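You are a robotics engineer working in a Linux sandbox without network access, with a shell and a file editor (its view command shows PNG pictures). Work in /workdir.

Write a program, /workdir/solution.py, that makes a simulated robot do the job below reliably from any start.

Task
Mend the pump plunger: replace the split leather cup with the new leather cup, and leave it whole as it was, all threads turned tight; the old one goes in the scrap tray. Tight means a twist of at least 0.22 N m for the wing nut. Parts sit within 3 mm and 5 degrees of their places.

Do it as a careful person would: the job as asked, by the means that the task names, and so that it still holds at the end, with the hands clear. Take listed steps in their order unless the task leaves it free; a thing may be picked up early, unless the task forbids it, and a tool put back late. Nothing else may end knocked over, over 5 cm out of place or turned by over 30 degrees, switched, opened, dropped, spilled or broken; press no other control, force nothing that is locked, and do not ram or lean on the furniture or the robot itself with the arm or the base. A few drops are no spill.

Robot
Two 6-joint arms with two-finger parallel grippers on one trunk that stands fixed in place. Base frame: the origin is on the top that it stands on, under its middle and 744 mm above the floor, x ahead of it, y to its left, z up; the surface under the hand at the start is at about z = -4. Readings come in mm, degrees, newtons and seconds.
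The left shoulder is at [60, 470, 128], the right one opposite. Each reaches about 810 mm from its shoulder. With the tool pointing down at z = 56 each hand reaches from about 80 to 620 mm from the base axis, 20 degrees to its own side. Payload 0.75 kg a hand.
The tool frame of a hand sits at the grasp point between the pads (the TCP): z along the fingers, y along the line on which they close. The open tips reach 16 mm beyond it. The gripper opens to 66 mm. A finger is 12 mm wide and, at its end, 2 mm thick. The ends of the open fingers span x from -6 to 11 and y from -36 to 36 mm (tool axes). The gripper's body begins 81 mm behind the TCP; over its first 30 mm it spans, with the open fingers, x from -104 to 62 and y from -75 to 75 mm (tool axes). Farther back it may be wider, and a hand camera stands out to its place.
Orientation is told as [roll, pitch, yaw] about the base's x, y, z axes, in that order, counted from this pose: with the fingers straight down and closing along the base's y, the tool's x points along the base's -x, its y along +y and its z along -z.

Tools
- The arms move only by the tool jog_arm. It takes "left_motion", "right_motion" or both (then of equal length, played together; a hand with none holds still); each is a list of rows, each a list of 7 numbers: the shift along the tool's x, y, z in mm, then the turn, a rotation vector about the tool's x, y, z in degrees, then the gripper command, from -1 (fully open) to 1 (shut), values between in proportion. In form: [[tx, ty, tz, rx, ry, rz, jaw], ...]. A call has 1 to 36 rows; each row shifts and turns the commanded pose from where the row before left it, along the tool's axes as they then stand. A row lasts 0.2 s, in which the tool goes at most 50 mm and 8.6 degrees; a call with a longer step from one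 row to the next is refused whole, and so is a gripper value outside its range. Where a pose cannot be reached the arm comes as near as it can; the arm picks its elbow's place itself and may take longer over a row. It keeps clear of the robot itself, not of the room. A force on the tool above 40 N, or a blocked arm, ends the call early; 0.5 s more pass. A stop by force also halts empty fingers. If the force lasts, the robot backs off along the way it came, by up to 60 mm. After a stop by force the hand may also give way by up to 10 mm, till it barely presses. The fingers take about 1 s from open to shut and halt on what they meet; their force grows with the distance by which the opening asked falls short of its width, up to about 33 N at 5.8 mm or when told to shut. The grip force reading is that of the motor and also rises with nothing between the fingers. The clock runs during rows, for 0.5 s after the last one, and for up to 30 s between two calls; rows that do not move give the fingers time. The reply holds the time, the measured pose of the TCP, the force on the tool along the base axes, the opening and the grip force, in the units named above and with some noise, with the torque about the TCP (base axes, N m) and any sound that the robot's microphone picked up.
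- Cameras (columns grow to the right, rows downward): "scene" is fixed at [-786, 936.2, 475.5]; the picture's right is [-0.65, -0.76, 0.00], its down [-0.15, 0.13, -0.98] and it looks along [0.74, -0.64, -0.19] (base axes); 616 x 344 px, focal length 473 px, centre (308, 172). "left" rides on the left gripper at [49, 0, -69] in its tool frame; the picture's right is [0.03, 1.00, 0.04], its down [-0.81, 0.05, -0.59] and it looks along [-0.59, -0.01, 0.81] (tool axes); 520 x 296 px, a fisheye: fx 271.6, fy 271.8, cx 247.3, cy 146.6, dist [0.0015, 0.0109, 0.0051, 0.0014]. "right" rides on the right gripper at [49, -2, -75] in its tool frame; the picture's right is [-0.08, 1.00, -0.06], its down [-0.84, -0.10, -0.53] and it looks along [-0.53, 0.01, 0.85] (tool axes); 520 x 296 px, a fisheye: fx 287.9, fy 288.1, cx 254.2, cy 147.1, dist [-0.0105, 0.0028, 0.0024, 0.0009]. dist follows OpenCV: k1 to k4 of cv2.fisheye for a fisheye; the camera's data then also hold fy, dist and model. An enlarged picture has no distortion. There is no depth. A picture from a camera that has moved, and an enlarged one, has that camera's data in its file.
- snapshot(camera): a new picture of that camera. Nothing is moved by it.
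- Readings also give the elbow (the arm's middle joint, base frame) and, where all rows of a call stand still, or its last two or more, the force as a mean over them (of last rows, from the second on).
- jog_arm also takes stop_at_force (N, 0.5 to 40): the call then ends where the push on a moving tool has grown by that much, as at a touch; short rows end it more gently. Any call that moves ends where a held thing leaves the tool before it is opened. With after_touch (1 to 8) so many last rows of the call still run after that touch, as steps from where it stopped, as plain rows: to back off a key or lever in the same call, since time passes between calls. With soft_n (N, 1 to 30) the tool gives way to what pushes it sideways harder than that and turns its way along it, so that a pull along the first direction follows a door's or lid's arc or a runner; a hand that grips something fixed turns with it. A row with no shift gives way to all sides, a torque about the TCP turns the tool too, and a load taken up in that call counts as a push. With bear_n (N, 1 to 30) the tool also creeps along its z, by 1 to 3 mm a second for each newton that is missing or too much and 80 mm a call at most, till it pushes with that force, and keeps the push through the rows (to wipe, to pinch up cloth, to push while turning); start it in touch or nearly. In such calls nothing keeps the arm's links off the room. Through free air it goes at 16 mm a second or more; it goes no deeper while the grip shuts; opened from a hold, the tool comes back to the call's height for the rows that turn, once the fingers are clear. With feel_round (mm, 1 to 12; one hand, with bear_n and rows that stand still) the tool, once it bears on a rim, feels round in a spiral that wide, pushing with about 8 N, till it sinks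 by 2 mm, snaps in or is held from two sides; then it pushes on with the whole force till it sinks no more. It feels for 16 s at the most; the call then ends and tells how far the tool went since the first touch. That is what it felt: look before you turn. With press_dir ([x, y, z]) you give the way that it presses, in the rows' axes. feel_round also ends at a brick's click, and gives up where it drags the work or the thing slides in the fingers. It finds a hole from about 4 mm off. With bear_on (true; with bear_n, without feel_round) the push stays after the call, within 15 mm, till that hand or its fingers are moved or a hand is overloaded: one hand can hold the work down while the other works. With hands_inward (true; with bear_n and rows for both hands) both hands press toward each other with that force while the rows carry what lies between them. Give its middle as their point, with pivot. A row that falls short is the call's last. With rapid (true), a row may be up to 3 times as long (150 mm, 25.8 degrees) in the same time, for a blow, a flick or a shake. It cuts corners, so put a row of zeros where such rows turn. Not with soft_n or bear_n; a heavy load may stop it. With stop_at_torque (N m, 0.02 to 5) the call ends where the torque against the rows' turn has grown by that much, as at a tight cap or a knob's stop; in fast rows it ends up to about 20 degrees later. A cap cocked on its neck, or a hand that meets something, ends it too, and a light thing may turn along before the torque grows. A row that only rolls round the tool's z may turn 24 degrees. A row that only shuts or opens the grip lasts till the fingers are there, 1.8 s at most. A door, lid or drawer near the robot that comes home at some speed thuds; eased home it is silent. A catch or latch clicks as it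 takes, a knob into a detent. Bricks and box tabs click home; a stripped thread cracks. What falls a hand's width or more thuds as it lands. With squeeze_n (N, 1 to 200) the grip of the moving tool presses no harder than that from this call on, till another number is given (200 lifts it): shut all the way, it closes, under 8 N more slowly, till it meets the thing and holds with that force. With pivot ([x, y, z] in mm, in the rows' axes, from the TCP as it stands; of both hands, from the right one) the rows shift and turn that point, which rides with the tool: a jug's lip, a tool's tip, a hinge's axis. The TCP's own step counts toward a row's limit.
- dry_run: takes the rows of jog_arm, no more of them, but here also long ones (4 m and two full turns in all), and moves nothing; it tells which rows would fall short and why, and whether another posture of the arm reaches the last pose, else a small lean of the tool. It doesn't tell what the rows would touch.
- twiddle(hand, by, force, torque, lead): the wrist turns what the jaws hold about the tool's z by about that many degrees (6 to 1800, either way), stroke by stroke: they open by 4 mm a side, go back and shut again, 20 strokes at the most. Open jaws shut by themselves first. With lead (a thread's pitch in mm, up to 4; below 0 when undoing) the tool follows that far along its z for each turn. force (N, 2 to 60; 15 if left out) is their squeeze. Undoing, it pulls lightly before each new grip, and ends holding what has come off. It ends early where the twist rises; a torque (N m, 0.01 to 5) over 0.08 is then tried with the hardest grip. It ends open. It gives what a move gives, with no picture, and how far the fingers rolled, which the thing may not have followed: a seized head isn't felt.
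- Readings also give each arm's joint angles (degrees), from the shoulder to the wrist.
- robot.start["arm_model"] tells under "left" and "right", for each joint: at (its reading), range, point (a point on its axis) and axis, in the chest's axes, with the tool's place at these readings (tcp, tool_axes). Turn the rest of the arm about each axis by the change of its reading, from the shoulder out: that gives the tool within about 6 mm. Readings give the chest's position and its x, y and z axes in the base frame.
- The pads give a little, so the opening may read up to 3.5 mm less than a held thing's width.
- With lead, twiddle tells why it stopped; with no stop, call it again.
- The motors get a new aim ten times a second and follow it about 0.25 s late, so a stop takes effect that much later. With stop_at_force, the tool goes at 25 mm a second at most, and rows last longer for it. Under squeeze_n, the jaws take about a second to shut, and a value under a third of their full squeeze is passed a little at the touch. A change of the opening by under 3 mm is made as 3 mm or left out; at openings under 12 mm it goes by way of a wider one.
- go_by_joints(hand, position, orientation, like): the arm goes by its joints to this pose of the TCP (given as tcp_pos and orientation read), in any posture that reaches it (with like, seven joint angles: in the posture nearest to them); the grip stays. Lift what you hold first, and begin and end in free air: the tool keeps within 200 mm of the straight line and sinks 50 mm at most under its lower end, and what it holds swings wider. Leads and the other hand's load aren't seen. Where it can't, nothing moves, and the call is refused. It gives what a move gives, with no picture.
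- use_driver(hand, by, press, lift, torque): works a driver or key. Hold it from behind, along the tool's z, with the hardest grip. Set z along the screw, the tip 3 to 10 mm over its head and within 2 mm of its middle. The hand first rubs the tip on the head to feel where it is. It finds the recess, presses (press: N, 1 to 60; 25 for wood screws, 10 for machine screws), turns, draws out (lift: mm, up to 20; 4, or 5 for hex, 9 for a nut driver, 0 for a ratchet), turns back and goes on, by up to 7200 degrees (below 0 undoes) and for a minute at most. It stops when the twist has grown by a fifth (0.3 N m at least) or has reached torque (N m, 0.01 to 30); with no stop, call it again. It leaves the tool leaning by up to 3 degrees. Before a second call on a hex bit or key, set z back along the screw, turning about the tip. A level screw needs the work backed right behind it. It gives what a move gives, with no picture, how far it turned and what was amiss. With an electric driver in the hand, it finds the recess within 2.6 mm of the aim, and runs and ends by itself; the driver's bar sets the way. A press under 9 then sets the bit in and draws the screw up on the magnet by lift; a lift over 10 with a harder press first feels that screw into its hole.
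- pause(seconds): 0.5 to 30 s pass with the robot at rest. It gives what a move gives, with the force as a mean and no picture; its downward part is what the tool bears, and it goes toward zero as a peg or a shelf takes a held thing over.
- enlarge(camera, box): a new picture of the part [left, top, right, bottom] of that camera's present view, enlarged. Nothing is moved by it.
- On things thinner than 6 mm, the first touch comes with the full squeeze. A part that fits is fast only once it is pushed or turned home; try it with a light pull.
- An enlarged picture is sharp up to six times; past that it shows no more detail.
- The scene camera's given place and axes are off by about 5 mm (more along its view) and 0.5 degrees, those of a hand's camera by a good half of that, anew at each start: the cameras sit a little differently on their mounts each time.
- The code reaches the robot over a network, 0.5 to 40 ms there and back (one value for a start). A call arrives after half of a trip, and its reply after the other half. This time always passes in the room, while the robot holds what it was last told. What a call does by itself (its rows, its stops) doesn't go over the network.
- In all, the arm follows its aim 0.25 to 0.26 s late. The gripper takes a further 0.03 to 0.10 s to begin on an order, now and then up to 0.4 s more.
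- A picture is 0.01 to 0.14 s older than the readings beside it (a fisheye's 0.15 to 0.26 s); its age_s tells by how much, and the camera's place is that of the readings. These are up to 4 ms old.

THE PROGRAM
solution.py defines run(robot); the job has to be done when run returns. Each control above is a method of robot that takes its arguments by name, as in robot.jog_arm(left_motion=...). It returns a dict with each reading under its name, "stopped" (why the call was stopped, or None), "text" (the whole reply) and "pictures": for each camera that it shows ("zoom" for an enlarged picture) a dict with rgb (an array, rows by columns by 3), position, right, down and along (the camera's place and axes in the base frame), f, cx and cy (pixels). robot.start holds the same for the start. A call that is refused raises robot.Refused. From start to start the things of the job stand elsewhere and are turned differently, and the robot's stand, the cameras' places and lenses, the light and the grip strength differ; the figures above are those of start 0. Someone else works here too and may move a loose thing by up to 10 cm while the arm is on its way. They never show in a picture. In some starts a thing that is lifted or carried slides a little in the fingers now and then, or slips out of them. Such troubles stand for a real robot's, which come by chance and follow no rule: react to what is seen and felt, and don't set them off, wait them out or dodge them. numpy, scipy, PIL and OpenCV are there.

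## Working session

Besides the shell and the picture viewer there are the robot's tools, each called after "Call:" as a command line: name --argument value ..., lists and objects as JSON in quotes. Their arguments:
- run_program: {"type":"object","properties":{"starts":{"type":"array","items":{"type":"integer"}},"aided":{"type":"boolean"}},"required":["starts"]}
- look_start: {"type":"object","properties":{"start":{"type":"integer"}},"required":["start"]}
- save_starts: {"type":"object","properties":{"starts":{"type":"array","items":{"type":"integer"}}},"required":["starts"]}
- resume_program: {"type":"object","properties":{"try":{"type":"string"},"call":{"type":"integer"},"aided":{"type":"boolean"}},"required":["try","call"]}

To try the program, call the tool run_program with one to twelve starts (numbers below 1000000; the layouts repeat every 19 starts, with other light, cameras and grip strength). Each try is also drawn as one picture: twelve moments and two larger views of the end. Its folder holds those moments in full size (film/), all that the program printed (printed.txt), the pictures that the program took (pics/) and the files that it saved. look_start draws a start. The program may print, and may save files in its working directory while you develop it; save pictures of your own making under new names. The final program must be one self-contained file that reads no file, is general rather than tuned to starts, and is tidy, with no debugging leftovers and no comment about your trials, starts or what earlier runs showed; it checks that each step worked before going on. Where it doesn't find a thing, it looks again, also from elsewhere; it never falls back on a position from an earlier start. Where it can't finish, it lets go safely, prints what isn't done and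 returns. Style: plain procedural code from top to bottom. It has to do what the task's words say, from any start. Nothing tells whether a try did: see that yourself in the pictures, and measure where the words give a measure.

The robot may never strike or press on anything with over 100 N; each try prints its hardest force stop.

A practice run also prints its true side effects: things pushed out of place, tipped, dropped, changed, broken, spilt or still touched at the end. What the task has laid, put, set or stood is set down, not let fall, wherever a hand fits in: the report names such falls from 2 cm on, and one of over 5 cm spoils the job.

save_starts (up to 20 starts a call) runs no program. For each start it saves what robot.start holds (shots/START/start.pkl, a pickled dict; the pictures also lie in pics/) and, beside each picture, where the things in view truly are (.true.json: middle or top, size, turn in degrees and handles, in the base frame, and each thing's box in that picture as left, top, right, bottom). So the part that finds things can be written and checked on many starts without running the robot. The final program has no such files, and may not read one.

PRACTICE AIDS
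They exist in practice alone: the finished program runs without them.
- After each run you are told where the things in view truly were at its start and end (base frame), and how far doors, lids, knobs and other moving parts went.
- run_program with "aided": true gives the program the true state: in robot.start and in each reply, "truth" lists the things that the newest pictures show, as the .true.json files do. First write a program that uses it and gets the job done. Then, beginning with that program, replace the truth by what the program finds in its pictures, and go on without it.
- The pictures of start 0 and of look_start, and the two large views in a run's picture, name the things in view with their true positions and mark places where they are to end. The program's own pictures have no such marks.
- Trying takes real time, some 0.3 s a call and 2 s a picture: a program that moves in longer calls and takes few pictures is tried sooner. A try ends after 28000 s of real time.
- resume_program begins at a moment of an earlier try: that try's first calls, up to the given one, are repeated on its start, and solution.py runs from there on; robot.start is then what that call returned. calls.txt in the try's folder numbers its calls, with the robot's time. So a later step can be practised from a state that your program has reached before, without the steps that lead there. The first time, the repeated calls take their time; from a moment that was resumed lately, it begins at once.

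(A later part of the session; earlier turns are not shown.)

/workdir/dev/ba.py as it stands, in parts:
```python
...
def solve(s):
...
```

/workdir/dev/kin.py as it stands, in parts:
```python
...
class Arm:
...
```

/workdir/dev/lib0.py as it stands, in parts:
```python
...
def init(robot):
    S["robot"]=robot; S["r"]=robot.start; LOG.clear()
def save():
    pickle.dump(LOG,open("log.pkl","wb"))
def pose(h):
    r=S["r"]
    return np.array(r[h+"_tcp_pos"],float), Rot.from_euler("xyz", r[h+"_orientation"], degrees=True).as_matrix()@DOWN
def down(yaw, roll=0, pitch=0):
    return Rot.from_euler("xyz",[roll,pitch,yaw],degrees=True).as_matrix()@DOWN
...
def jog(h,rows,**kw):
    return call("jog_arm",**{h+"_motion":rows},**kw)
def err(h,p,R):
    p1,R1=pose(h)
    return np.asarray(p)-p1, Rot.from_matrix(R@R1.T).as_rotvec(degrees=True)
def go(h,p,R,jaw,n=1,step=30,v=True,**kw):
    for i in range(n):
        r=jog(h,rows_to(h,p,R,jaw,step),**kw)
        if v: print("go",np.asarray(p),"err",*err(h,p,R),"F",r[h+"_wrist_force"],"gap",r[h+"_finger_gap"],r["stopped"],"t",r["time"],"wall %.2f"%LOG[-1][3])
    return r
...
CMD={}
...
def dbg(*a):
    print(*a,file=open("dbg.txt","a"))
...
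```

```bash
cd /workdir; cat runs/007_start1/dbg.txt | tr -d ','; python3 - <<'EOF'
import glob
from PIL import Image
fs=sorted(glob.glob('runs/007_start1/pics/*zoom.png'))[::2]
W=Image.new('RGB',(200*8,230*3))
for i,f in enumerate(fs): W.paste(Image.open(f).crop((158,0,458,344)).resize((200,230)),(200*(i%8),230*(i//8)))
W.save('pics/m7.png')
EOF
```

```text
jog_arm time: 8.6 | tcp_pos: [222.7 -9.6 170.0] | orientation: [0.0 1.0 20.0] | wrist_force: [5.8 -18.5 5.2] | torque: [0.29 0.17 0.03] | finger_gap: 65.9 | grip_force: 0.1
11.3 [224.5 -8.6 170.5] [-0.2 -0.9 -159.7] [-3.3 6.1 -7.2] [-0.29 -0.13 -0.01] 65.9 None [] [([222.0 -11.0 158.0] -70.0 0 [147.0 169.0])]
14.5 [225.3 -8.9 170.8] [-0.2 0.9 19.3] [0.2 2.5 -1.4] [-0.43 -0.19 -0.05] 41.4 None [] [([222.0 -11.0 159.0] 108.0 0 [147.0 170.0])]
17.6 [225.1 -8.3 170.6] [-0.1 -1.0 -159.2] [0.0 -0.1 -3.8] [-0.12 -0.06 0.0] 65.9 None [] [([222.0 -11.0 159.0] 109.0 0 [147.0 170.0])]
21.3 [225.0 -8.9 173.3] [-0.3 0.9 19.2] [-2.2 8.5 -4.3] [-0.18 -0.16 -0.04] 41.4 None [] [([222.0 -11.0 159.0] -74.0 0 [148.0 170.0])]
24.9 [224.6 -8.9 173.0] [0.3 -1.1 -159.7] [2.6 -5.9 -1.2] [-0.19 0.0 -0.01] 65.5 None [] [([222.0 -11.0 159.0] -74.0 0 [148.0 170.0])]
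28.6 [224.8 -9.0 173.6] [-0.3 0.9 19.5] [5.7 -12.4 2.9] [0.01 0.06 -0.04] 41.4 None [] [([222.0 -11.0 160.0] 104.0 0 [149.0 171.0])]
32.1 [224.4 -7.9 173.6] [0.0 -0.9 -159.6] [0.7 0.5 -5.4] [-0.16 -0.02 0.02] 65.9 None [] [([222.0 -11.0 160.0] 105.0 0 [149.0 171.0])]
36.0 [224.6 -9.2 173.8] [-0.3 0.9 19.4] [-1.8 4.6 -4.5] [-0.4 -0.25 -0.06] 41.4 None [] [([222.0 -11.0 160.0] -78.0 0 [149.0 172.0])]
39.4 [224.4 -8.7 175.5] [0.3 -1.0 -159.8] [0.9 -4.9 -0.6] [0.08 -0.08 0.05] 65.9 None [] [([222.0 -11.0 160.0] -77.0 0 [149.0 172.0])]
43.3 [224.8 -9.0 175.6] [-0.4 0.9 19.2] [-0.8 3.5 -1.4] [-0.38 -0.17 -0.04] 41.1 None [] [([222.0 -11.0 161.0] 99.0 0 [150.0 172.0])]
46.5 [224.9 -8.5 175.8] [0.2 -0.9 -159.6] [2.1 -8.5 0.9] [0.18 0.11 0.02] 65.9 None [] [([222.0 -11.0 161.0] 99.0 0 [150.0 172.0])]
50.2 [225.5 -7.9 177.6] [-0.2 0.9 19.8] [-1.9 7.1 -6.6] [-0.28 -0.03 -0.01] 0.0 None [] [([222.0 -11.0 161.0] 115.0 0 [150.0 172.0])]
58.2 [224.4 -9.5 180.8] [0.8 -1.1 -159.2] [3.2 -9.9 4.3] [0.89 0.44 0.05] 19.2 None [] [([222.0 -11.0 160.0] -66.0 0 [149.0 172.0])]
61.1 [225.4 -8.9 181.1] [-0.8 0.9 19.3] [2.3 -6.2 0.2] [-1.13 -0.39 -0.05] 18.9 None [] [([222.0 -11.0 161.0] 112.0 0 [150.0 172.0])]
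69.6 [224.7 -9.2 181.2] [0.8 -1.1 -159.7] [-1.0 -2.2 -3.4] [0.77 0.17 0.01] 20.0 None [] [([222.0 -11.0 160.0] -67.0 0 [149.0 172.0])]
72.6 [225.3 -8.9 181.1] [-0.7 0.8 19.6] [-2.0 5.3 -5.3] [-0.16 -0.19 0.0] 18.9 None [] [([222.0 -11.0 161.0] 112.0 0 [150.0 172.0])]
80.8 [225.3 -7.8 185.0] [0.9 -0.9 -159.5] [1.9 -2.7 0.0] [0.17 0.1 0.01] 65.5 None [] [([222.0 -11.0 161.0] -29.0 0 [149.0 172.0])]
86.1 [224.7 -8.4 184.5] [-1.0 1.0 19.6] [2.6 -5.4 0.1] [-0.13 -0.13 -0.01] 0.0 None [] [([222.0 -11.0 161.0] -29.0 0 [149.0 172.0])]
90.2 [224.9 -7.7 188.2] [0.9 -0.9 -159.5] [-4.8 13.1 -6.7] [-0.19 -0.1 0.06] 65.9 None [] [([222.0 -11.0 161.0] -29.0 0 [149.0 172.0])]
95.5 [224.6 -7.7 188.8] [-0.8 1.0 20.1] [-4.2 11.6 -5.0] [-0.18 -0.03 -0.03] 0.0 None [] [([222.0 -11.0 161.0] -29.0 0 [149.0 172.0])]
99.5 [224.7 -7.3 187.4] [0.8 -1.0 -159.4] [-4.5 12.5 -7.7] [-0.28 -0.1 0.03] 65.9 None [] [([222.0 -11.0 161.0] -29.0 0 [149.0 172.0])]
104.7 [224.3 -8.0 188.1] [-0.8 1.1 20.0] [0.6 0.4 0.2] [-0.01 0.07 0.02] 0.0 None [] [([222.0 -11.0 161.0] -29.0 0 [149.0 172.0])]
108.2 [225.1 -7.5 187.2] [0.8 -0.8 -159.6] [5.5 -12.0 5.4] [0.27 0.16 -0.02] 65.9 None [] [([222.0 -11.0 161.0] -29.0 0 [149.0 172.0])]
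113.5 [224.3 -7.1 188.0] [-0.7 0.9 19.4] [1.1 -1.2 0.4] [0.21 0.13 0.01] 0.0 None [] [([222.0 -11.0 161.0] -29.0 0 [149.0 172.0])]
117.3 [223.9 -7.6 188.8] [0.8 -1.1 -159.6] [-3.9 12.2 -6.2] [-0.25 -0.08 0.02] 65.5 None [] [([222.0 -11.0 161.0] -29.0 0 [149.0 172.0])]
122.5 [224.2 -8.2 190.7] [-1.0 1.1 19.7] [3.5 -10.1 3.8] [0.22 0.15 -0.01] 0.0 None [] [([222.0 -11.0 161.0] -29.0 0 [149.0 172.0])]
126.4 [224.4 -8.0 189.8] [1.0 -1.0 -159.6] [3.8 -11.1 5.3] [0.26 0.04 -0.02] 65.9 None [] [([222.0 -11.0 161.0] -29.0 0 [149.0 172.0])]
131.6 [224.3 -7.7 191.4] [-1.0 1.0 19.4] [-4.7 13.1 -6.7] [-0.2 -0.14 0.01] 0.0 None [] [([222.0 -11.0 161.0] -29.0 0 [149.0 172.0])]
135.5 [224.4 -8.0 191.2] [1.1 -1.0 -159.8] [3.4 -12.3 5.7] [0.29 0.03 0.01] 65.9 None [] [([222.0 -11.0 161.0] -29.0 0 [149.0 172.0])]
140.8 [224.0 -7.8 192.9] [-1.0 1.1 19.4] [0.7 -2.5 2.1] [0.24 0.15 -0.02] 0.0 None [] [([222.0 -11.0 161.0] -29.0 0 [149.0 172.0])]
144.4 [224.5 -7.7 192.1] [1.0 -0.9 -159.8] [-0.5 0.1 0.3] [0.07 -0.08 0.04] 65.9 None [] [([222.0 -11.0 161.0] -29.0 0 [149.0 172.0])]
149.8 [224.0 -8.1 192.9] [-1.1 1.0 19.7] [3.2 -9.6 4.2] [0.28 0.04 -0.04] 0.0 None [] [([222.0 -11.0 161.0] -29.0 0 [149.0 172.0])]
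153.7 [225.2 -8.2 193.1] [1.2 -0.9 -159.6] [4.5 -11.8 5.6] [0.25 0.15 -0.01] 65.9 None [] [([222.0 -11.0 161.0] -29.0 0 [149.0 172.0])]
159.2 [223.9 -7.7 195.2] [-1.0 1.1 19.8] [-0.1 -0.2 1.8] [0.26 0.09 -0.02] 0.0 None [] [([222.0 -11.0 161.0] -29.0 0 [149.0 172.0])]
162.7 [224.4 -7.2 196.7] [1.0 -1.0 -159.7] [-0.4 2.2 1.2] [0.28 -0.02 0.08] 65.9 None [] [([222.0 -11.0 161.0] -29.0 0 [149.0 172.0])]
168.1 [224.6 -8.2 196.3] [-1.3 1.0 19.7] [0.6 -3.1 1.5] [-0.15 -0.12 -0.01] 0.0 None [] [([222.0 -11.0 161.0] -29.0 0 [149.0 172.0])]
171.6 [224.8 -8.1 196.2] [1.3 -1.0 -159.6] [3.5 -9.0 4.7] [0.24 0.09 0.03] 65.9 None [] [([222.0 -11.0 161.0] -29.0 0 [149.0 172.0])]
176.9 [224.4 -7.1 196.1] [-0.9 0.9 19.8] [-2.1 6.5 -3.4] [0.04 0.09 -0.04] 0.0 None [] [([222.0 -11.0 161.0] -29.0 0 [149.0 172.0])]
181.2 [224.8 -7.4 197.4] [1.2 -0.9 -159.6] [4.5 -12.0 5.6] [0.27 0.13 0.03] 65.9 None [] [([222.0 -11.0 161.0] -29.0 0 [149.0 172.0])]
186.5 [224.2 -7.4 199.2] [-1.1 1.0 19.4] [0.7 -0.4 2.3] [0.28 0.05 0.0] 0.0 None [] [([222.0 -11.0 161.0] -29.0 0 [149.0 172.0])]
190.1 [224.3 -7.4 199.0] [1.1 -1.0 -159.5] [0.1 -0.7 0.8] [0.3 0.05 0.02] 65.9 None [] [([222.0 -11.0 161.0] -29.0 0 [149.0 172.0])]
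195.2 [224.3 -7.2 199.0] [-1.1 1.0 19.6] [-1.9 7.9 -5.0] [-0.21 -0.01 -0.02] 0.0 None [] [([222.0 -11.0 161.0] -29.0 0 [149.0 172.0])]
199.1 [224.1 -8.0 201.0] [1.3 -1.1 -159.7] [-1.7 4.6 -1.4] [0.04 -0.13 0.0] 65.9 None [] [([222.0 -11.0 161.0] -29.0 0 [149.0 172.0])]
204.9 [224.4 -7.6 200.5] [-1.3 1.0 19.5] [0.6 -2.6 3.2] [0.23 0.11 -0.03] 0.0 None [] [([222.0 -11.0 161.0] -29.0 0 [149.0 172.0])]
```

View /workdir/pics/m7.png

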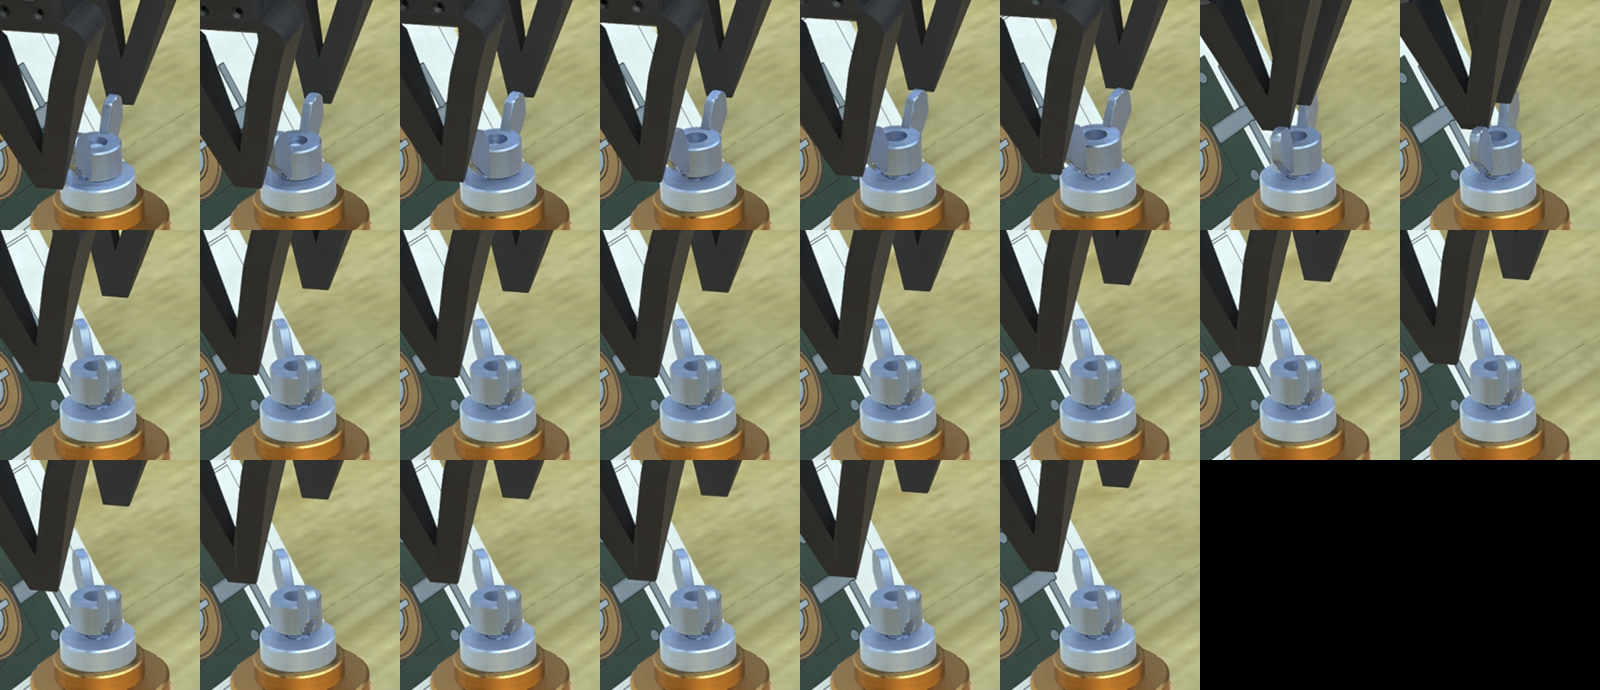

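```bash
cd /workdir
cat dev/lib0.py dev/kin.py - > solution.py <<'EOF'
def run(robot):
    init(robot); CMD.clear()
    h="left"; A=Arm(robot.start,h)
    r=go("right",[250,-350,300],down(0),-1,v=False)
    R=down(-60); P=np.array([300,60,0.]); u=P[:2]-[60,470]; u/=np.linalg.norm(u); B=np.array([[*u,0],[-u[1],u[0],0],[0,0,1]])
    for step,nrow,gain,N in ((3,1,0,14),(3,6,0,14),(1,1,0,20),(1,5,0,20),(.3,1,0,20),(0,3,0,8),(2,1,.7,20),(2,4,.7,20)):
        go(h,P+[0,0,240],R,-1,v=False); go(h,P+[0,0,210],R,-1,v=False)
        E=[];O=[]
        for i in range(N):
            e,o=err(h,P+[0,0,210-step*i],R); E.append(B@e);O.append(B@o)
            d=pose(h)[1].T@(np.r_[e[:2]*gain,-step])/nrow
            jog(h,[[*map(float,d),0,0,0,-1]]*nrow)
        dbg(step,nrow,gain); dbg(np.array(E).T.round(1))
    save()
EOF
```

```text
(no output)
```

Call:
run_program --starts '[10]' --aided true

```text
start 10: the program ran to its end; ended at 160 s after 153 calls; force stops 0; side effects: none; picture: runs/008_start10/film.png
truly, at the start (base frame, mm): leather cup middle [270.0, 193.0, 0.0], turned 141.0 degrees; leather cup middle [180.0, 42.0, 103.0], turned -83.0 degrees; brass follower middle [180.0, 42.0, 118.0], turned -83.0 degrees; steel collar middle [180.0, 42.0, 130.0], turned -83.0 degrees; wing nut middle [180.0, 42.0, 146.0], turned 46.0 degrees; split leather cup middle [180.0, 42.0, 83.0], turned -83.0 degrees; scrap top [96.0, -214.0, -4.0], turned -118.0 degrees; plunger leaflet middle [443.0, 103.0, 122.0], turned -86.0 degrees; scrap tray middle [96.0, -214.0, 5.0], turned -118.0 degrees
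truly, at the end (base frame, mm): leather cup middle [270.0, 193.0, 0.0], turned 141.0 degrees; brass spacer middle [180.0, 42.0, 99.0], turned -83.0 degrees; leather cup middle [180.0, 42.0, 103.0], turned -83.0 degrees; brass follower middle [180.0, 42.0, 118.0], turned -83.0 degrees; steel collar middle [180.0, 42.0, 130.0], turned -83.0 degrees; wing nut middle [180.0, 42.0, 146.0], turned 46.0 degrees; split leather cup middle [180.0, 42.0, 83.0], turned -83.0 degrees; scrap top [96.0, -214.0, -4.0], turned -118.0 degrees; plunger leaflet middle [443.0, 103.0, 122.0], turned -86.0 degrees; scrap tray middle [96.0, -214.0, 5.0], turned -118.0 degrees
```

```bash
cd /workdir; cat runs/008_start10/dbg.txt
```

```text
3 1 0
[[-1.6 -1.8 -2.2 -1.9 -1.9 -2.7 -2.8 -3.8 -4.  -3.1 -3.3 -3.9 -3.5 -3.3]
 [ 1.   0.5 -0.3 -0.1 -0.1 -0.  -0.9 -0.7 -0.8 -0.8 -0.9 -0.9 -0.8 -0.9]
 [ 8.5  9.   8.3  8.6  9.2  7.8  8.   5.4  5.4  7.7  7.6  5.4  5.8  6.9]]
3 6 0
[[-2.2 -1.5 -1.7 -1.1 -0.6 -1.2 -0.8 -1.1 -0.7 -1.1 -0.8 -0.9 -0.5 -0.8]
 [ 1.   0.2 -0.6 -0.4 -0.8 -0.6 -0.7 -1.  -1.  -1.1 -1.2 -1.1 -1.1 -1. ]
 [-3.4  6.4  6.4  5.5  5.9  5.7  6.7  5.1  5.5  4.7  5.1  5.1  6.3  4.1]]
1 1 0
[[-0.4 -0.6 -0.1 -0.4 -0.4 -0.5  0.2  0.1 -0.  -0.2 -0.2 -0.7 -0.8 -0.8 -0.6 -0.6 -0.6 -0.2 -0.2 -0.2]
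 [-0.  -0.1  0.1  0.  -0.1 -0.3 -0.2 -0.4 -0.4 -0.2 -0.2 -0.5 -0.1 -0.4 -0.2 -0.  -0.  -0.3 -0.1 -0.3]
 [ 7.3  7.2  7.6  7.8  7.2  7.1  9.3  9.1  8.6  7.8  7.7  7.5  7.   7.7  7.5  8.5  7.6  8.2  8.4  8.7]]
1 5 0
[[-1.7 -0.2 -0.5  0.3  0.2 -0.3 -0.6  0.3  0.1 -0.1 -0.2 -0.3 -0.3 -0.5 -0.5 -1.   0.2  0.3 -0.6 -0.6]
 [-0.7 -0.8 -0.6 -0.4 -0.5 -0.5 -0.5 -0.5 -0.6 -0.6 -0.5 -0.3 -0.4 -0.4 -0.4 -0.5 -0.4 -0.4 -0.4 -0.4]
 [-1.   2.9  2.8  4.9  4.   4.1  4.1  5.3  4.9  4.1  4.1  4.3  4.7  5.   4.   4.3  6.   5.9  4.8  3.8]]
0.3 1 0
[[-1.  -0.9 -0.6 -0.5 -0.5  0.3  0.3  0.3  0.3  0.1  0.2  0.1  0.1  0.1  0.1  0.1  0.1  0.1  0.1  0.1]
 [ 2.1  2.4  2.2  2.1  2.1  2.3  2.4  2.4  2.4  2.2  2.3  2.5  2.5  2.5  2.5  2.5  2.5  2.5  2.5  2.3]
 [-0.6 -0.7  0.9  1.   0.7  2.8  4.2  4.   3.7  4.4  4.1  4.6  4.3  4.   3.7  3.4  3.1  2.8  2.5  2.8]]
0 3 0
[[-1.9 -1.7 -1.7 -1.7 -1.7 -1.7 -1.7 -1.7]
 [ 0.4  0.7  0.7  0.7  0.7  0.7  0.7  0.7]
 [-2.9 -1.2 -1.2 -1.2 -1.2 -1.2 -1.2 -1.2]]
2 1 0.7
[[ 0.2 -0.1 -0.6 -0.1 -0.1 -0.6 -0.2 -0.  -0.1 -0.6 -0.3  0.3 -0.2 -0.9 -0.1 -0.3  0.4  0.1 -0.2  0.4]
 [-0.3 -0.3 -0.7 -0.9 -0.8 -0.9 -0.8 -0.7 -0.3 -0.3  0.2  0.2  0.4  0.1  0.3  0.2  0.  -0.1  0.   0.1]
 [ 1.7  0.  -0.6  1.   0.8  0.3  1.1  1.9  2.5  1.8  2.4  2.2  2.3  1.9  2.9  1.8  3.3  3.3  2.8  3.6]]
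2 4 0.7
[[-1.4 -0.9 -0.6 -0.5 -0.5 -0.   0.7  0.1 -0.4  0.4  0.3 -0.1 -0.9  0.4  0.7  0.4  0.5 -0.3 -1.2  0.1]
 [ 0.5  0.4  0.6  0.2 -0.3 -0.8 -0.6 -0.6 -0.6 -0.1  0.4  0.5  0.4  0.6  0.2 -0.5 -0.7 -0.4  0.3  0.4]
 [-1.9 -0.3  1.1  2.   2.9  2.   3.2  1.4 -0.2  1.   0.4 -0.1 -0.9  2.8  3.2  1.9  1.5 -0.3 -0.8  1.3]]
```

```bash
cd /workdir; mkdir -p src
cat > src/1_base.py <<'EOF'
"""Mend the pump plunger: swap the split leather cup for the new one.

Lengths are mm, angles degrees. Poses are 4 x 4 matrices in a level frame that lies on the base frame.
"""
from types import SimpleNamespace

import cv2
import numpy as np
from scipy import ndimage
from scipy.optimize import least_squares
from scipy.spatial.transform import Rotation

JOINTS = [0, 1, 3, 4, 5, 6]  # the six real joints among the seven readings
OPENING = 66.0
TIP = 16.0  # the fingertips reach this far beyond the TCP
UP = np.array([0.0, 0.0, 1.0])

job = SimpleNamespace()


class Stuck(Exception):
    """A step that could not be done."""


# ---------------------------------------------------------------- geometry

def frame(at=(0, 0, 0), turn=(0, 0, 0)):
    pose = np.eye(4)
    pose[:3, :3] = cv2.Rodrigues(np.radians(np.array(turn, float)))[0]
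    pose[:3, 3] = at
    return pose


def turn_of(pose):
    return Rotation.from_matrix(pose[:3, :3]).as_rotvec(degrees=True)


def carry(pose, points):
    return np.asarray(points) @ pose[:3, :3].T + pose[:3, 3]


def pointing_down(at, yaw):
    return frame(at, (0, 0, yaw)) @ frame(turn=(0, 180, 0))


def heading(vector):
    return np.degrees(np.arctan2(vector[1], vector[0]))


def wrap(angle, period=360):
    return (angle + period / 2) % period - period / 2


def length(vectors):
    return np.linalg.norm(vectors, axis=-1)


# ---------------------------------------------------------------- the arms

def make_arm(name):
    model = job.reading["arm_model"][name]
    chest = np.array(job.reading["chest position"])
    tool = frame(chest + model["tcp"], turn_of(np.array(model["tool_axes"]).T))
    arm = SimpleNamespace(name=name, side=1 if name == "left" else -1, tool=tool, jaw=-1.0, held=None,
                          at=np.array(model["at"])[JOINTS], limits=np.array(model["range"])[JOINTS],
                          points=chest + np.array(model["point"])[JOINTS], axes=np.array(model["axis"])[JOINTS],
                          errors=np.zeros(20), slack=np.zeros(6), lens=job.reading["pictures"][name])
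    arm.mount = np.linalg.inv(read_pose(arm)) @ camera_pose(arm.lens)
    return arm


def joints(arm):
    return np.array(job.reading[arm.name + "_joint angles"])[JOINTS]


def gap(arm):
    return job.reading[arm.name + "_finger_gap"]


def read_pose(arm):
    turn = Rotation.from_euler("xyz", job.reading[arm.name + "_orientation"], degrees=True)
    return frame(job.reading[arm.name + "_tcp_pos"], turn.as_rotvec(degrees=True)) @ frame(turn=(0, 180, 0))


def chain(arm, angles):
    """The tool's pose, and a point and the direction of each joint's axis, at these joint angles."""
    pose, points, axes = np.eye(4), [], []
    for point, axis, angle in zip(arm.points, arm.axes, angles - arm.at):
        points.append(carry(pose, point))
        axes.append(pose[:3, :3] @ axis)
        link = frame(turn=axis * angle)
        link[:3, 3] = point - link[:3, :3] @ point
        pose = pose @ link
    return pose @ arm.tool, np.array(points), np.array(axes)


def jacobian(arm, angles):
    pose, points, axes = chain(arm, angles)
    return np.vstack([np.radians(np.cross(axes, pose[:3, 3] - points)).T, axes.T])


def difference(goal, pose):
    """The shift and the turn, in base axes, that lead from pose to goal."""
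    return np.r_[goal[:3, 3] - pose[:3, 3], turn_of(goal[:3, :3] @ pose[:3, :3].T)]


def correction(arm, angles, errors):
    """What carries a pose that is read at these joint angles to where it truly is.

    errors: 0-5 joint offsets, 6-7 sag of shoulder and elbow, 8-12 shift and lean of the arm's foot,
    13-18 shift and turn of the camera on its mount, 19 its focal length in percent.
    """
    read, points, _ = chain(arm, angles)
    elbow, wrist = (points[[2, 4], :2] - points[0, :2]) @ (read[:2, 3] - points[0, :2]) / length(read[:2, 3] - points[0, :2])
    sag = np.zeros(6)
    sag[1:3] = (0.05 + errors[6:8]) * [0.0076 * elbow + 0.0125 * wrist, 0.0125 * (wrist - elbow)]
    foot = frame(points[0] + errors[8:11], (*errors[11:13], 0)) @ frame(-points[0])
    return foot @ chain(arm, angles + errors[:6] + sag)[0] @ np.linalg.inv(read)


def true_pose(arm):
    return correction(arm, joints(arm), arm.errors) @ read_pose(arm)


def jog(arm, steps, **options):
    rows = [[*map(float, step), float(arm.jaw)] for step in steps]
    job.reading = job.robot.jog_arm(**{arm.name + "_motion": rows}, **options)
    return job.reading["stopped"]


def shift(arm, motion, speed=30.0, rest=0, **options):
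    """Shift and turn the tool by motion (base axes), first taking up the play that friction gives the joints."""
    before, start = joints(arm), read_pose(arm)
    rates = jacobian(arm, before)
    wanted = np.linalg.solve(rates, motion)
    play = np.array([0.1, 0.6 + length(start[:2, 3] - arm.points[0, :2]) / 650, 0.5, 0.1, 0.2, 0.0])
    extra = 0.7 * (np.sign(wanted) * play - arm.slack) * np.clip(abs(wanted) / 0.4 - 0.25, 0, 1)
    roll = abs(motion[3:] @ start[:3, 2]) > 0.999 * length(motion[3:]) and length(motion[:3]) == 0
    count = int(np.clip(np.ceil(max(length(motion[:3]) / speed, length(motion[3:]) / (20 if roll else 7))), 1, 34 - rest))
    parts = [motion / count] * count
    if length(extra) > 0.5:
        parts.insert(0, rates @ extra)
    else:
        parts[0] = parts[0] + rates @ extra
    steps, axes = [], start[:3, :3]
    for part in parts:
        steps.append(np.r_[part[:3] @ axes, part[3:] @ axes])
        axes = frame(turn=part[3:])[:3, :3] @ axes
    stopped = jog(arm, steps + [np.zeros(6)] * rest, **options)
    went = joints(arm) - before
    arm.slack = np.where(abs(went) > 0.45, np.sign(went) * play, np.clip(arm.slack + wanted + extra - went, -play, play))
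    return stopped


def move(arm, goal, within=3.0, speed=30.0, tries=4):
    """Bring the tool to a true pose; tells whether it got there."""
    for _ in range(tries):
        miss = difference(goal, true_pose(arm))
        if length(miss[:3]) < within and length(miss[3:]) < 0.7 + within / 3:
            return True
        shift(arm, difference(np.linalg.inv(correction(arm, joints(arm), arm.errors)) @ goal, read_pose(arm)), speed, rest=2)
    return length(difference(goal, true_pose(arm))[:3]) < 2 * within


# ---------------------------------------------------------------- the cameras

def camera_pose(picture):
    return frame(picture["position"], turn_of(np.array([picture["right"], picture["down"], picture["along"]]).T))


def place_view(view, errors):
    """The true pose of the camera that took this view."""
    nudge = frame(errors[13:16] @ view.arm.mount[:3, :3], errors[16:19])
    return correction(view.arm, view.angles, errors) @ view.read @ nudge


def look(arm, at, radius):
    """An enlarged picture of what lies within radius of a point."""
    x, y, z = carry(np.linalg.inv(true_pose(arm) @ arm.mount), at)
    lens, (rows, columns) = arm.lens, arm.lens["rgb"].shape[:2]
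    bend = lens["f"] * np.arctan2(np.hypot(x, y), z) / max(np.hypot(x, y), 1e-6)
    half = min(lens["f"] * np.arctan(radius / length([x, y, z])), 0.4 * columns)
    u = np.clip(lens["cx"] + bend * x, half, columns - half)
    v = np.clip(lens["cy"] + bend * y, 10, rows - 10)
    tall = min(half, v, rows - v)
    picture = job.robot.enlarge(camera=arm.name, box=[int(u - half), int(v - tall), int(u + half), int(v + tall)])["pictures"]["zoom"]
    view = SimpleNamespace(arm=arm, angles=joints(arm), gap=gap(arm), read=camera_pose(picture), rgb=picture["rgb"],
                           f=picture["f"], middle=np.array([picture["cx"], picture["cy"]]) - 0.5)
    view.pose = place_view(view, arm.errors)
    return view


def project(view, points):
    local = (points - view.pose[:3, 3]) @ view.pose[:3, :3]
    return view.middle + view.f * local[..., :2] / np.maximum(local[..., 2:], 1.0)


def sample(image, pixels):
    """The image's values at an n x m array of pixels; zero outside it."""
    return cv2.remap(image, pixels.astype(np.float32), None, cv2.INTER_LINEAR)


EOF
cat > dev/hook.py <<'EOF'

# ======== dev hooks
import pickle, time, traceback, copy
np.set_printoptions(precision=2, suppress=True, linewidth=220)
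def dbg(*a):
    with open("dbg.txt", "a") as f: print("[%d %.0f]" % (Spy.n, job.reading.get("time", 0) if hasattr(job,"reading") else 0), *a, file=f)
class Spy:
    n = 0; truth = None; nview = 0
    def __init__(s, robot):
        s.r = robot; s.start = robot.start; s.Refused = robot.Refused; Spy.truth = robot.start.get("truth")
    def __getattr__(s, name):
        def f(**kw):
            r = getattr(s.r, name)(**kw); Spy.n += 1
            if r.get("truth"): Spy.truth = r["truth"]
            if name not in ("enlarge", "snapshot", "dry_run"):
                h = "left" if "left_motion" in kw or kw.get("hand") == "left" else "right"
                odd = [l for l in r["text"].split("\n") if not l.startswith(("left_", "right_", "chest", "time", "left joints allow", "right joints allow"))]
                with open("moves.txt", "a") as o:
                    m = np.array(kw.get(h + "_motion", np.zeros((1, 7))))
                    print(Spy.n, r["time"], h[0], len(m), m.sum(0)[:6].round(1), round(m[-1, 6],2), "->", r[h + "_tcp_pos"], r[h + "_orientation"], "F", r[h + "_wrist_force"], "Tz", r[h + "_torque"][2], "gap", r[h + "_finger_gap"], r[h + "_grip_force"], *odd, file=o)
                if odd: dbg("ODD", odd)
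            return r
        return f
_look = look
def look(arm, at, radius):
    v = _look(arm, at, radius)
    v.n = Spy.n
    d = {k: x for k, x in vars(v).items() if k not in ("arm",)}
    d.update(hand=arm.name, errors=arm.errors.copy(), truth=Spy.truth, tool=true_pose(arm), at=np.array(at), bench=getattr(job,"bench",None), scale=getattr(job,"scale",None))
    d["rgb"] = cv2.imencode(".png", v.rgb)[1]
    pickle.dump(d, open("v%04d.pkl" % Spy.n, "wb"))
    return v
def truth(name):
    return [t for t in Spy.truth or [] if t["name"] == name]
def szoom(p, w=40):
    sc = job.first["pictures"]["scene"]
    d = np.array(p) - sc["position"]; z = d @ sc["along"]
    u, v = sc["cx"] + sc["f"] * (d @ sc["right"]) / z, sc["cy"] + sc["f"] * (d @ sc["down"]) / z
    return job.robot.enlarge(camera="scene", box=[u - w, v - w * .55, u + w, v + w * .55])
def begin(robot):
    job.robot = Spy(robot); job.reading = job.first = robot.start
    pickle.dump(dict(robot.start), open("start.pkl", "wb"))
    job.arms = [make_arm("left"), make_arm("right")]
EOF
cat > mk.sh <<'EOF'
#!/bin/bash
# usage: ./mk.sh exp.py  (dev build)   or ./mk.sh (final build)
cd /workdir
if [ -n "$1" ]; then cat src/*.py dev/hook.py "$@" > solution.py; else cat src/*.py > solution.py; fi
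cat src/*.py > dev/sol.py
python3 -m py_compile solution.py
EOF
chmod +x mk.sh
cat > dev/e1.py <<'EOF'
def run(robot):
    begin(robot)
    for arm in job.arms:
        move(arm, pointing_down((260, 330*arm.side, 320), -40*arm.side), 10, 45)
    for arm in job.arms:
        for x,y,z,yaw,lean in ((260,330,320,-40,0),(330,220,310,-130,0),(230,110,305,-160,-8),(150,130,310,-70,15),(220,120,305,-10,0),(150,220,310,70,10),(240,330,320,-80,0)):
            ok=move(arm, pointing_down((x,y*arm.side,z),yaw*arm.side)@frame(turn=(0,-lean,0)), 10, 45)
            look(arm, carry(true_pose(arm),(-50,0,300)), 270)
            dbg(arm.name,ok,true_pose(arm)[:3,3],joints(arm))
EOF
./mk.sh dev/e1.py
```

```text
(no output)
```

Call:
run_program --starts '[0,2,3,5,6,11]' --aided true

```text
start 0: the program ran to its end; ended at 48 s after 28 calls; force stops 0; side effects: none; picture: runs/009_start0/film.png
truly, at the start (base frame, mm): leather cup middle [121.0, 128.0, 4.0], turned -16.0 degrees; brass spacer middle [207.0, -36.0, 108.0], turned -91.0 degrees; leather cup middle [207.0, -36.0, 113.0], turned -91.0 degrees; brass follower middle [207.0, -36.0, 129.0], turned -91.0 degrees; steel collar middle [207.0, -36.0, 141.0], turned -91.0 degrees; wing nut middle [207.0, -36.0, 157.0], turned 32.0 degrees; split leather cup middle [207.0, -36.0, 91.0], turned -91.0 degrees; scrap top [156.0, -165.0, 0.0], turned -71.0 degrees; plunger leaflet middle [489.0, -58.0, 124.0], turned -82.0 degrees; scrap tray middle [156.0, -165.0, 8.0], turned -71.0 degrees
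truly, at the end (base frame, mm): leather cup middle [121.0, 128.0, 4.0], turned -16.0 degrees; brass spacer middle [207.0, -36.0, 108.0], turned -91.0 degrees; leather cup middle [207.0, -36.0, 113.0], turned -91.0 degrees; brass follower middle [207.0, -36.0, 129.0], turned -91.0 degrees; steel collar middle [207.0, -36.0, 141.0], turned -91.0 degrees; wing nut middle [207.0, -36.0, 157.0], turned 32.0 degrees; split leather cup middle [207.0, -36.0, 91.0], turned -91.0 degrees; scrap top [156.0, -165.0, 0.0], turned -71.0 degrees; scrap tray middle [156.0, -165.0, 8.0], turned -71.0 degrees; plunger leaflet middle [489.0, -58.0, 124.0], turned -82.0 degrees

start 2: the program ran to its end; ended at 48 s after 28 calls; force stops 0; side effects: none; picture: runs/009_start2/film.png
truly, at the start (base frame, mm): leather cup middle [273.0, 59.0, 88.0], turned -90.0 degrees; brass spacer middle [273.0, 59.0, 105.0], turned -90.0 degrees; leather cup middle [244.0, 164.0, -1.0], turned 86.0 degrees; brass follower middle [273.0, 59.0, 127.0], turned -90.0 degrees; steel collar middle [273.0, 59.0, 139.0], turned -90.0 degrees; wing nut middle [273.0, 59.0, 156.0], turned -90.0 degrees; split leather cup middle [273.0, 59.0, 110.0], turned -90.0 degrees; scrap top [338.0, -215.0, -5.0], turned -83.0 degrees; scrap tray middle [338.0, -215.0, 3.0], turned -83.0 degrees; plunger leaflet middle [531.0, 182.0, 116.0], turned -73.0 degrees
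truly, at the end (base frame, mm): leather cup middle [273.0, 59.0, 88.0], turned -90.0 degrees; brass spacer middle [273.0, 59.0, 105.0], turned -90.0 degrees; leather cup middle [244.0, 164.0, -1.0], turned 86.0 degrees; brass follower middle [273.0, 59.0, 127.0], turned -90.0 degrees; steel collar middle [273.0, 59.0, 139.0], turned -90.0 degrees; wing nut middle [273.0, 59.0, 156.0], turned -90.0 degrees; split leather cup middle [273.0, 59.0, 110.0], turned -90.0 degrees; scrap top [338.0, -215.0, -5.0], turned -83.0 degrees; scrap tray middle [338.0, -215.0, 3.0], turned -83.0 degrees; plunger leaflet middle [531.0, 182.0, 116.0], turned -73.0 degrees

start 3: the program ran to its end; ended at 49 s after 28 calls; force stops 0; side effects: none; picture: runs/009_start3/film.png
truly, at the start (base frame, mm): leather cup middle [155.0, -121.0, 94.0], turned 97.0 degrees; leather cup middle [293.0, -157.0, 1.0], turned -160.0 degrees; brass follower middle [155.0, -121.0, 135.0], turned 97.0 degrees; steel collar middle [155.0, -121.0, 148.0], turned 97.0 degrees; wing nut middle [155.0, -121.0, 165.0], turned 97.0 degrees; split leather cup middle [155.0, -121.0, 118.0], turned 97.0 degrees; scrap top [257.0, 117.0, -4.0], turned 104.0 degrees
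truly, at the end (base frame, mm): leather cup middle [155.0, -121.0, 94.0], turned 97.0 degrees; leather cup middle [293.0, -157.0, 1.0], turned -160.0 degrees; brass follower middle [155.0, -121.0, 135.0], turned 97.0 degrees; steel collar middle [155.0, -121.0, 148.0], turned 97.0 degrees; wing nut middle [155.0, -121.0, 165.0], turned 97.0 degrees; split leather cup middle [155.0, -121.0, 118.0], turned 97.0 degrees; scrap top [257.0, 117.0, -4.0], turned 104.0 degrees; scrap tray middle [257.0, 117.0, 6.0], turned 104.0 degrees

start 5: the program ran to its end; ended at 51 s after 30 calls; force stops 0; side effects: none; picture: runs/009_start5/film.png
truly, at the start (base frame, mm): leather cup middle [139.0, -55.0, 92.0], turned 84.0 degrees; leather cup middle [259.0, -151.0, 4.0], turned -12.0 degrees; brass follower middle [139.0, -55.0, 130.0], turned 84.0 degrees; steel collar middle [139.0, -55.0, 143.0], turned 84.0 degrees; wing nut middle [139.0, -55.0, 159.0], turned 84.0 degrees; split leather cup middle [139.0, -55.0, 114.0], turned 84.0 degrees; scrap top [291.0, 93.0, 0.0], turned 63.0 degrees
truly, at the end (base frame, mm): leather cup middle [139.0, -55.0, 92.0], turned 84.0 degrees; leather cup middle [259.0, -151.0, 4.0], turned -12.0 degrees; brass follower middle [139.0, -55.0, 130.0], turned 84.0 degrees; steel collar middle [139.0, -55.0, 143.0], turned 84.0 degrees; wing nut middle [139.0, -55.0, 159.0], turned 84.0 degrees; split leather cup middle [139.0, -55.0, 114.0], turned 84.0 degrees; scrap top [291.0, 93.0, 0.0], turned 63.0 degrees; scrap tray middle [291.0, 93.0, 8.0], turned 63.0 degrees

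start 6: the program ran to its end; ended at 48 s after 28 calls; force stops 0; side effects: none; picture: runs/009_start6/film.png
truly, at the start (base frame, mm): leather cup middle [167.0, -2.0, 88.0], turned 85.0 degrees; brass spacer middle [167.0, -2.0, 105.0], turned 85.0 degrees; leather cup middle [215.0, -165.0, 3.0], turned 67.0 degrees; brass follower middle [167.0, -2.0, 125.0], turned 85.0 degrees; steel collar middle [167.0, -2.0, 137.0], turned 85.0 degrees; wing nut middle [167.0, -2.0, 156.0], turned 176.0 degrees; split leather cup middle [167.0, -2.0, 110.0], turned 85.0 degrees; scrap top [160.0, 170.0, -1.0], turned 62.0 degrees; scrap tray middle [160.0, 170.0, 8.0], turned 62.0 degrees
truly, at the end (base frame, mm): leather cup middle [167.0, -2.0, 88.0], turned 85.0 degrees; brass spacer middle [167.0, -2.0, 105.0], turned 85.0 degrees; leather cup middle [215.0, -165.0, 3.0], turned 67.0 degrees; brass follower middle [167.0, -2.0, 125.0], turned 85.0 degrees; steel collar middle [167.0, -2.0, 137.0], turned 85.0 degrees; wing nut middle [167.0, -2.0, 156.0], turned 176.0 degrees; split leather cup middle [167.0, -2.0, 110.0], turned 85.0 degrees; scrap top [160.0, 170.0, -1.0], turned 62.0 degrees; scrap tray middle [160.0, 170.0, 8.0], turned 62.0 degrees

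start 11: the program ran to its end; ended at 48 s after 28 calls; force stops 0; side effects: none; picture: runs/009_start11/film.png
truly, at the start (base frame, mm): leather cup middle [183.0, 56.0, 3.0], turned 49.0 degrees; leather cup middle [265.0, 163.0, 120.0], turned -84.0 degrees; brass follower middle [265.0, 163.0, 137.0], turned -84.0 degrees; steel collar middle [265.0, 163.0, 150.0], turned -84.0 degrees; wing nut middle [265.0, 163.0, 169.0], turned -77.0 degrees; split leather cup middle [265.0, 163.0, 97.0], turned -84.0 degrees; scrap top [313.0, -134.0, -2.0], turned -60.0 degrees; plunger leaflet middle [554.0, 250.0, 134.0], turned -99.0 degrees
truly, at the end (base frame, mm): leather cup middle [183.0, 56.0, 3.0], turned 49.0 degrees; leather cup middle [265.0, 163.0, 120.0], turned -84.0 degrees; brass follower middle [265.0, 163.0, 137.0], turned -84.0 degrees; steel collar middle [265.0, 163.0, 150.0], turned -84.0 degrees; wing nut middle [265.0, 163.0, 169.0], turned -77.0 degrees; split leather cup middle [265.0, 163.0, 97.0], turned -84.0 degrees; scrap top [313.0, -134.0, -2.0], turned -60.0 degrees; scrap tray middle [313.0, -134.0, 7.0], turned -60.0 degrees; plunger leaflet middle [554.0, 250.0, 134.0], turned -99.0 degrees
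```

```bash
cd /workdir; cat runs/009_start5/dbg.txt; cat > dev/mont.py <<'EOF'
import sys,glob
from PIL import Image, ImageDraw
out=sys.argv[1]; n=int(sys.argv[2]); fs=[]
for a in sys.argv[3:]: fs+=sorted(glob.glob(a))
ims=[Image.open(f).convert('RGB') for f in fs]
k=min(1,1800/n/max(i.size[0] for i in ims))
ims=[i.resize((int(i.size[0]*k),int(i.size[1]*k)),Image.LANCZOS) for i in ims]
w=max(i.size[0] for i in ims); h=max(i.size[1] for i in ims)
W=Image.new('RGB',(w*n,h*((len(ims)+n-1)//n)))
for i,(f,im) in enumerate(zip(fs,ims)):
    ImageDraw.Draw(im).text((3,3),f.replace('runs/','').replace('/pics','')[-30:],fill=(0,255,255))
    W.paste(im,(w*(i%n),h*(i//n)))
W.save(out)
EOF
python3 dev/mont.py pics/m7.png 7 'runs/009_start5/pics/*zoom.png' 'runs/009_start2/pics/*zoom.png' 'runs/009_start11/pics/*zoom.png'
```

```text
[3 5] left True [255.39 331.23 323.97] [ 35.7 -20.4  91.9  -0.5 107.5  -4.1]
[6 10] left True [332.15 218.48 308.  ] [ 42.7   4.6  68.4   0.2 107.1 -87.6]
[9 13] left True [229.   110.68 304.82] [ 68.8   9.6  62.7  -8.4 107.2 -93.7]
[11 17] left True [149.45 129.76 311.33] [77.  -8.8 84.6 -3.  90.4  6.4]
[13 20] left True [219.72 119.03 306.04] [ 65.    7.4  65.    1.1 107.1  55. ]
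[15 24] left True [149.46 217.88 313.51] [ 75.5 -10.1  85.1  -7.4 113.3 143.3]
[17 29] left True [239.74 335.97 319.05] [ 36.1 -22.8  94.9   0.7 107.9 -43.5]
[18 29] right True [ 260.4  -331.63  322.14] [ 33.9 -19.3  91.3   0.9 107.7  -5.5]
[20 33] right True [ 332.05 -218.57  310.82] [ 43.3   3.7  68.9  -1.1 106.  -87.2]
[22 35] right True [ 225.5  -115.37  309.71] [ 69.3   8.   63.8  -8.8 106.8 -93.2]
[24 39] right True [ 148.56 -129.15  313.13] [77.2 -8.7 84.2 -3.  90.6  6.5]
[26 42] right True [ 221.41 -119.45  304.04] [ 64.7   7.1  65.8   1.1 106.4  55. ]
[28 46] right True [ 148.06 -218.17  314.82] [ 75.8 -10.2  85.   -7.4 113.5 143.3]
[30 51] right True [ 238.64 -336.17  320.07] [ 36.2 -23.2  94.9   0.7 107.8 -43.4]
```

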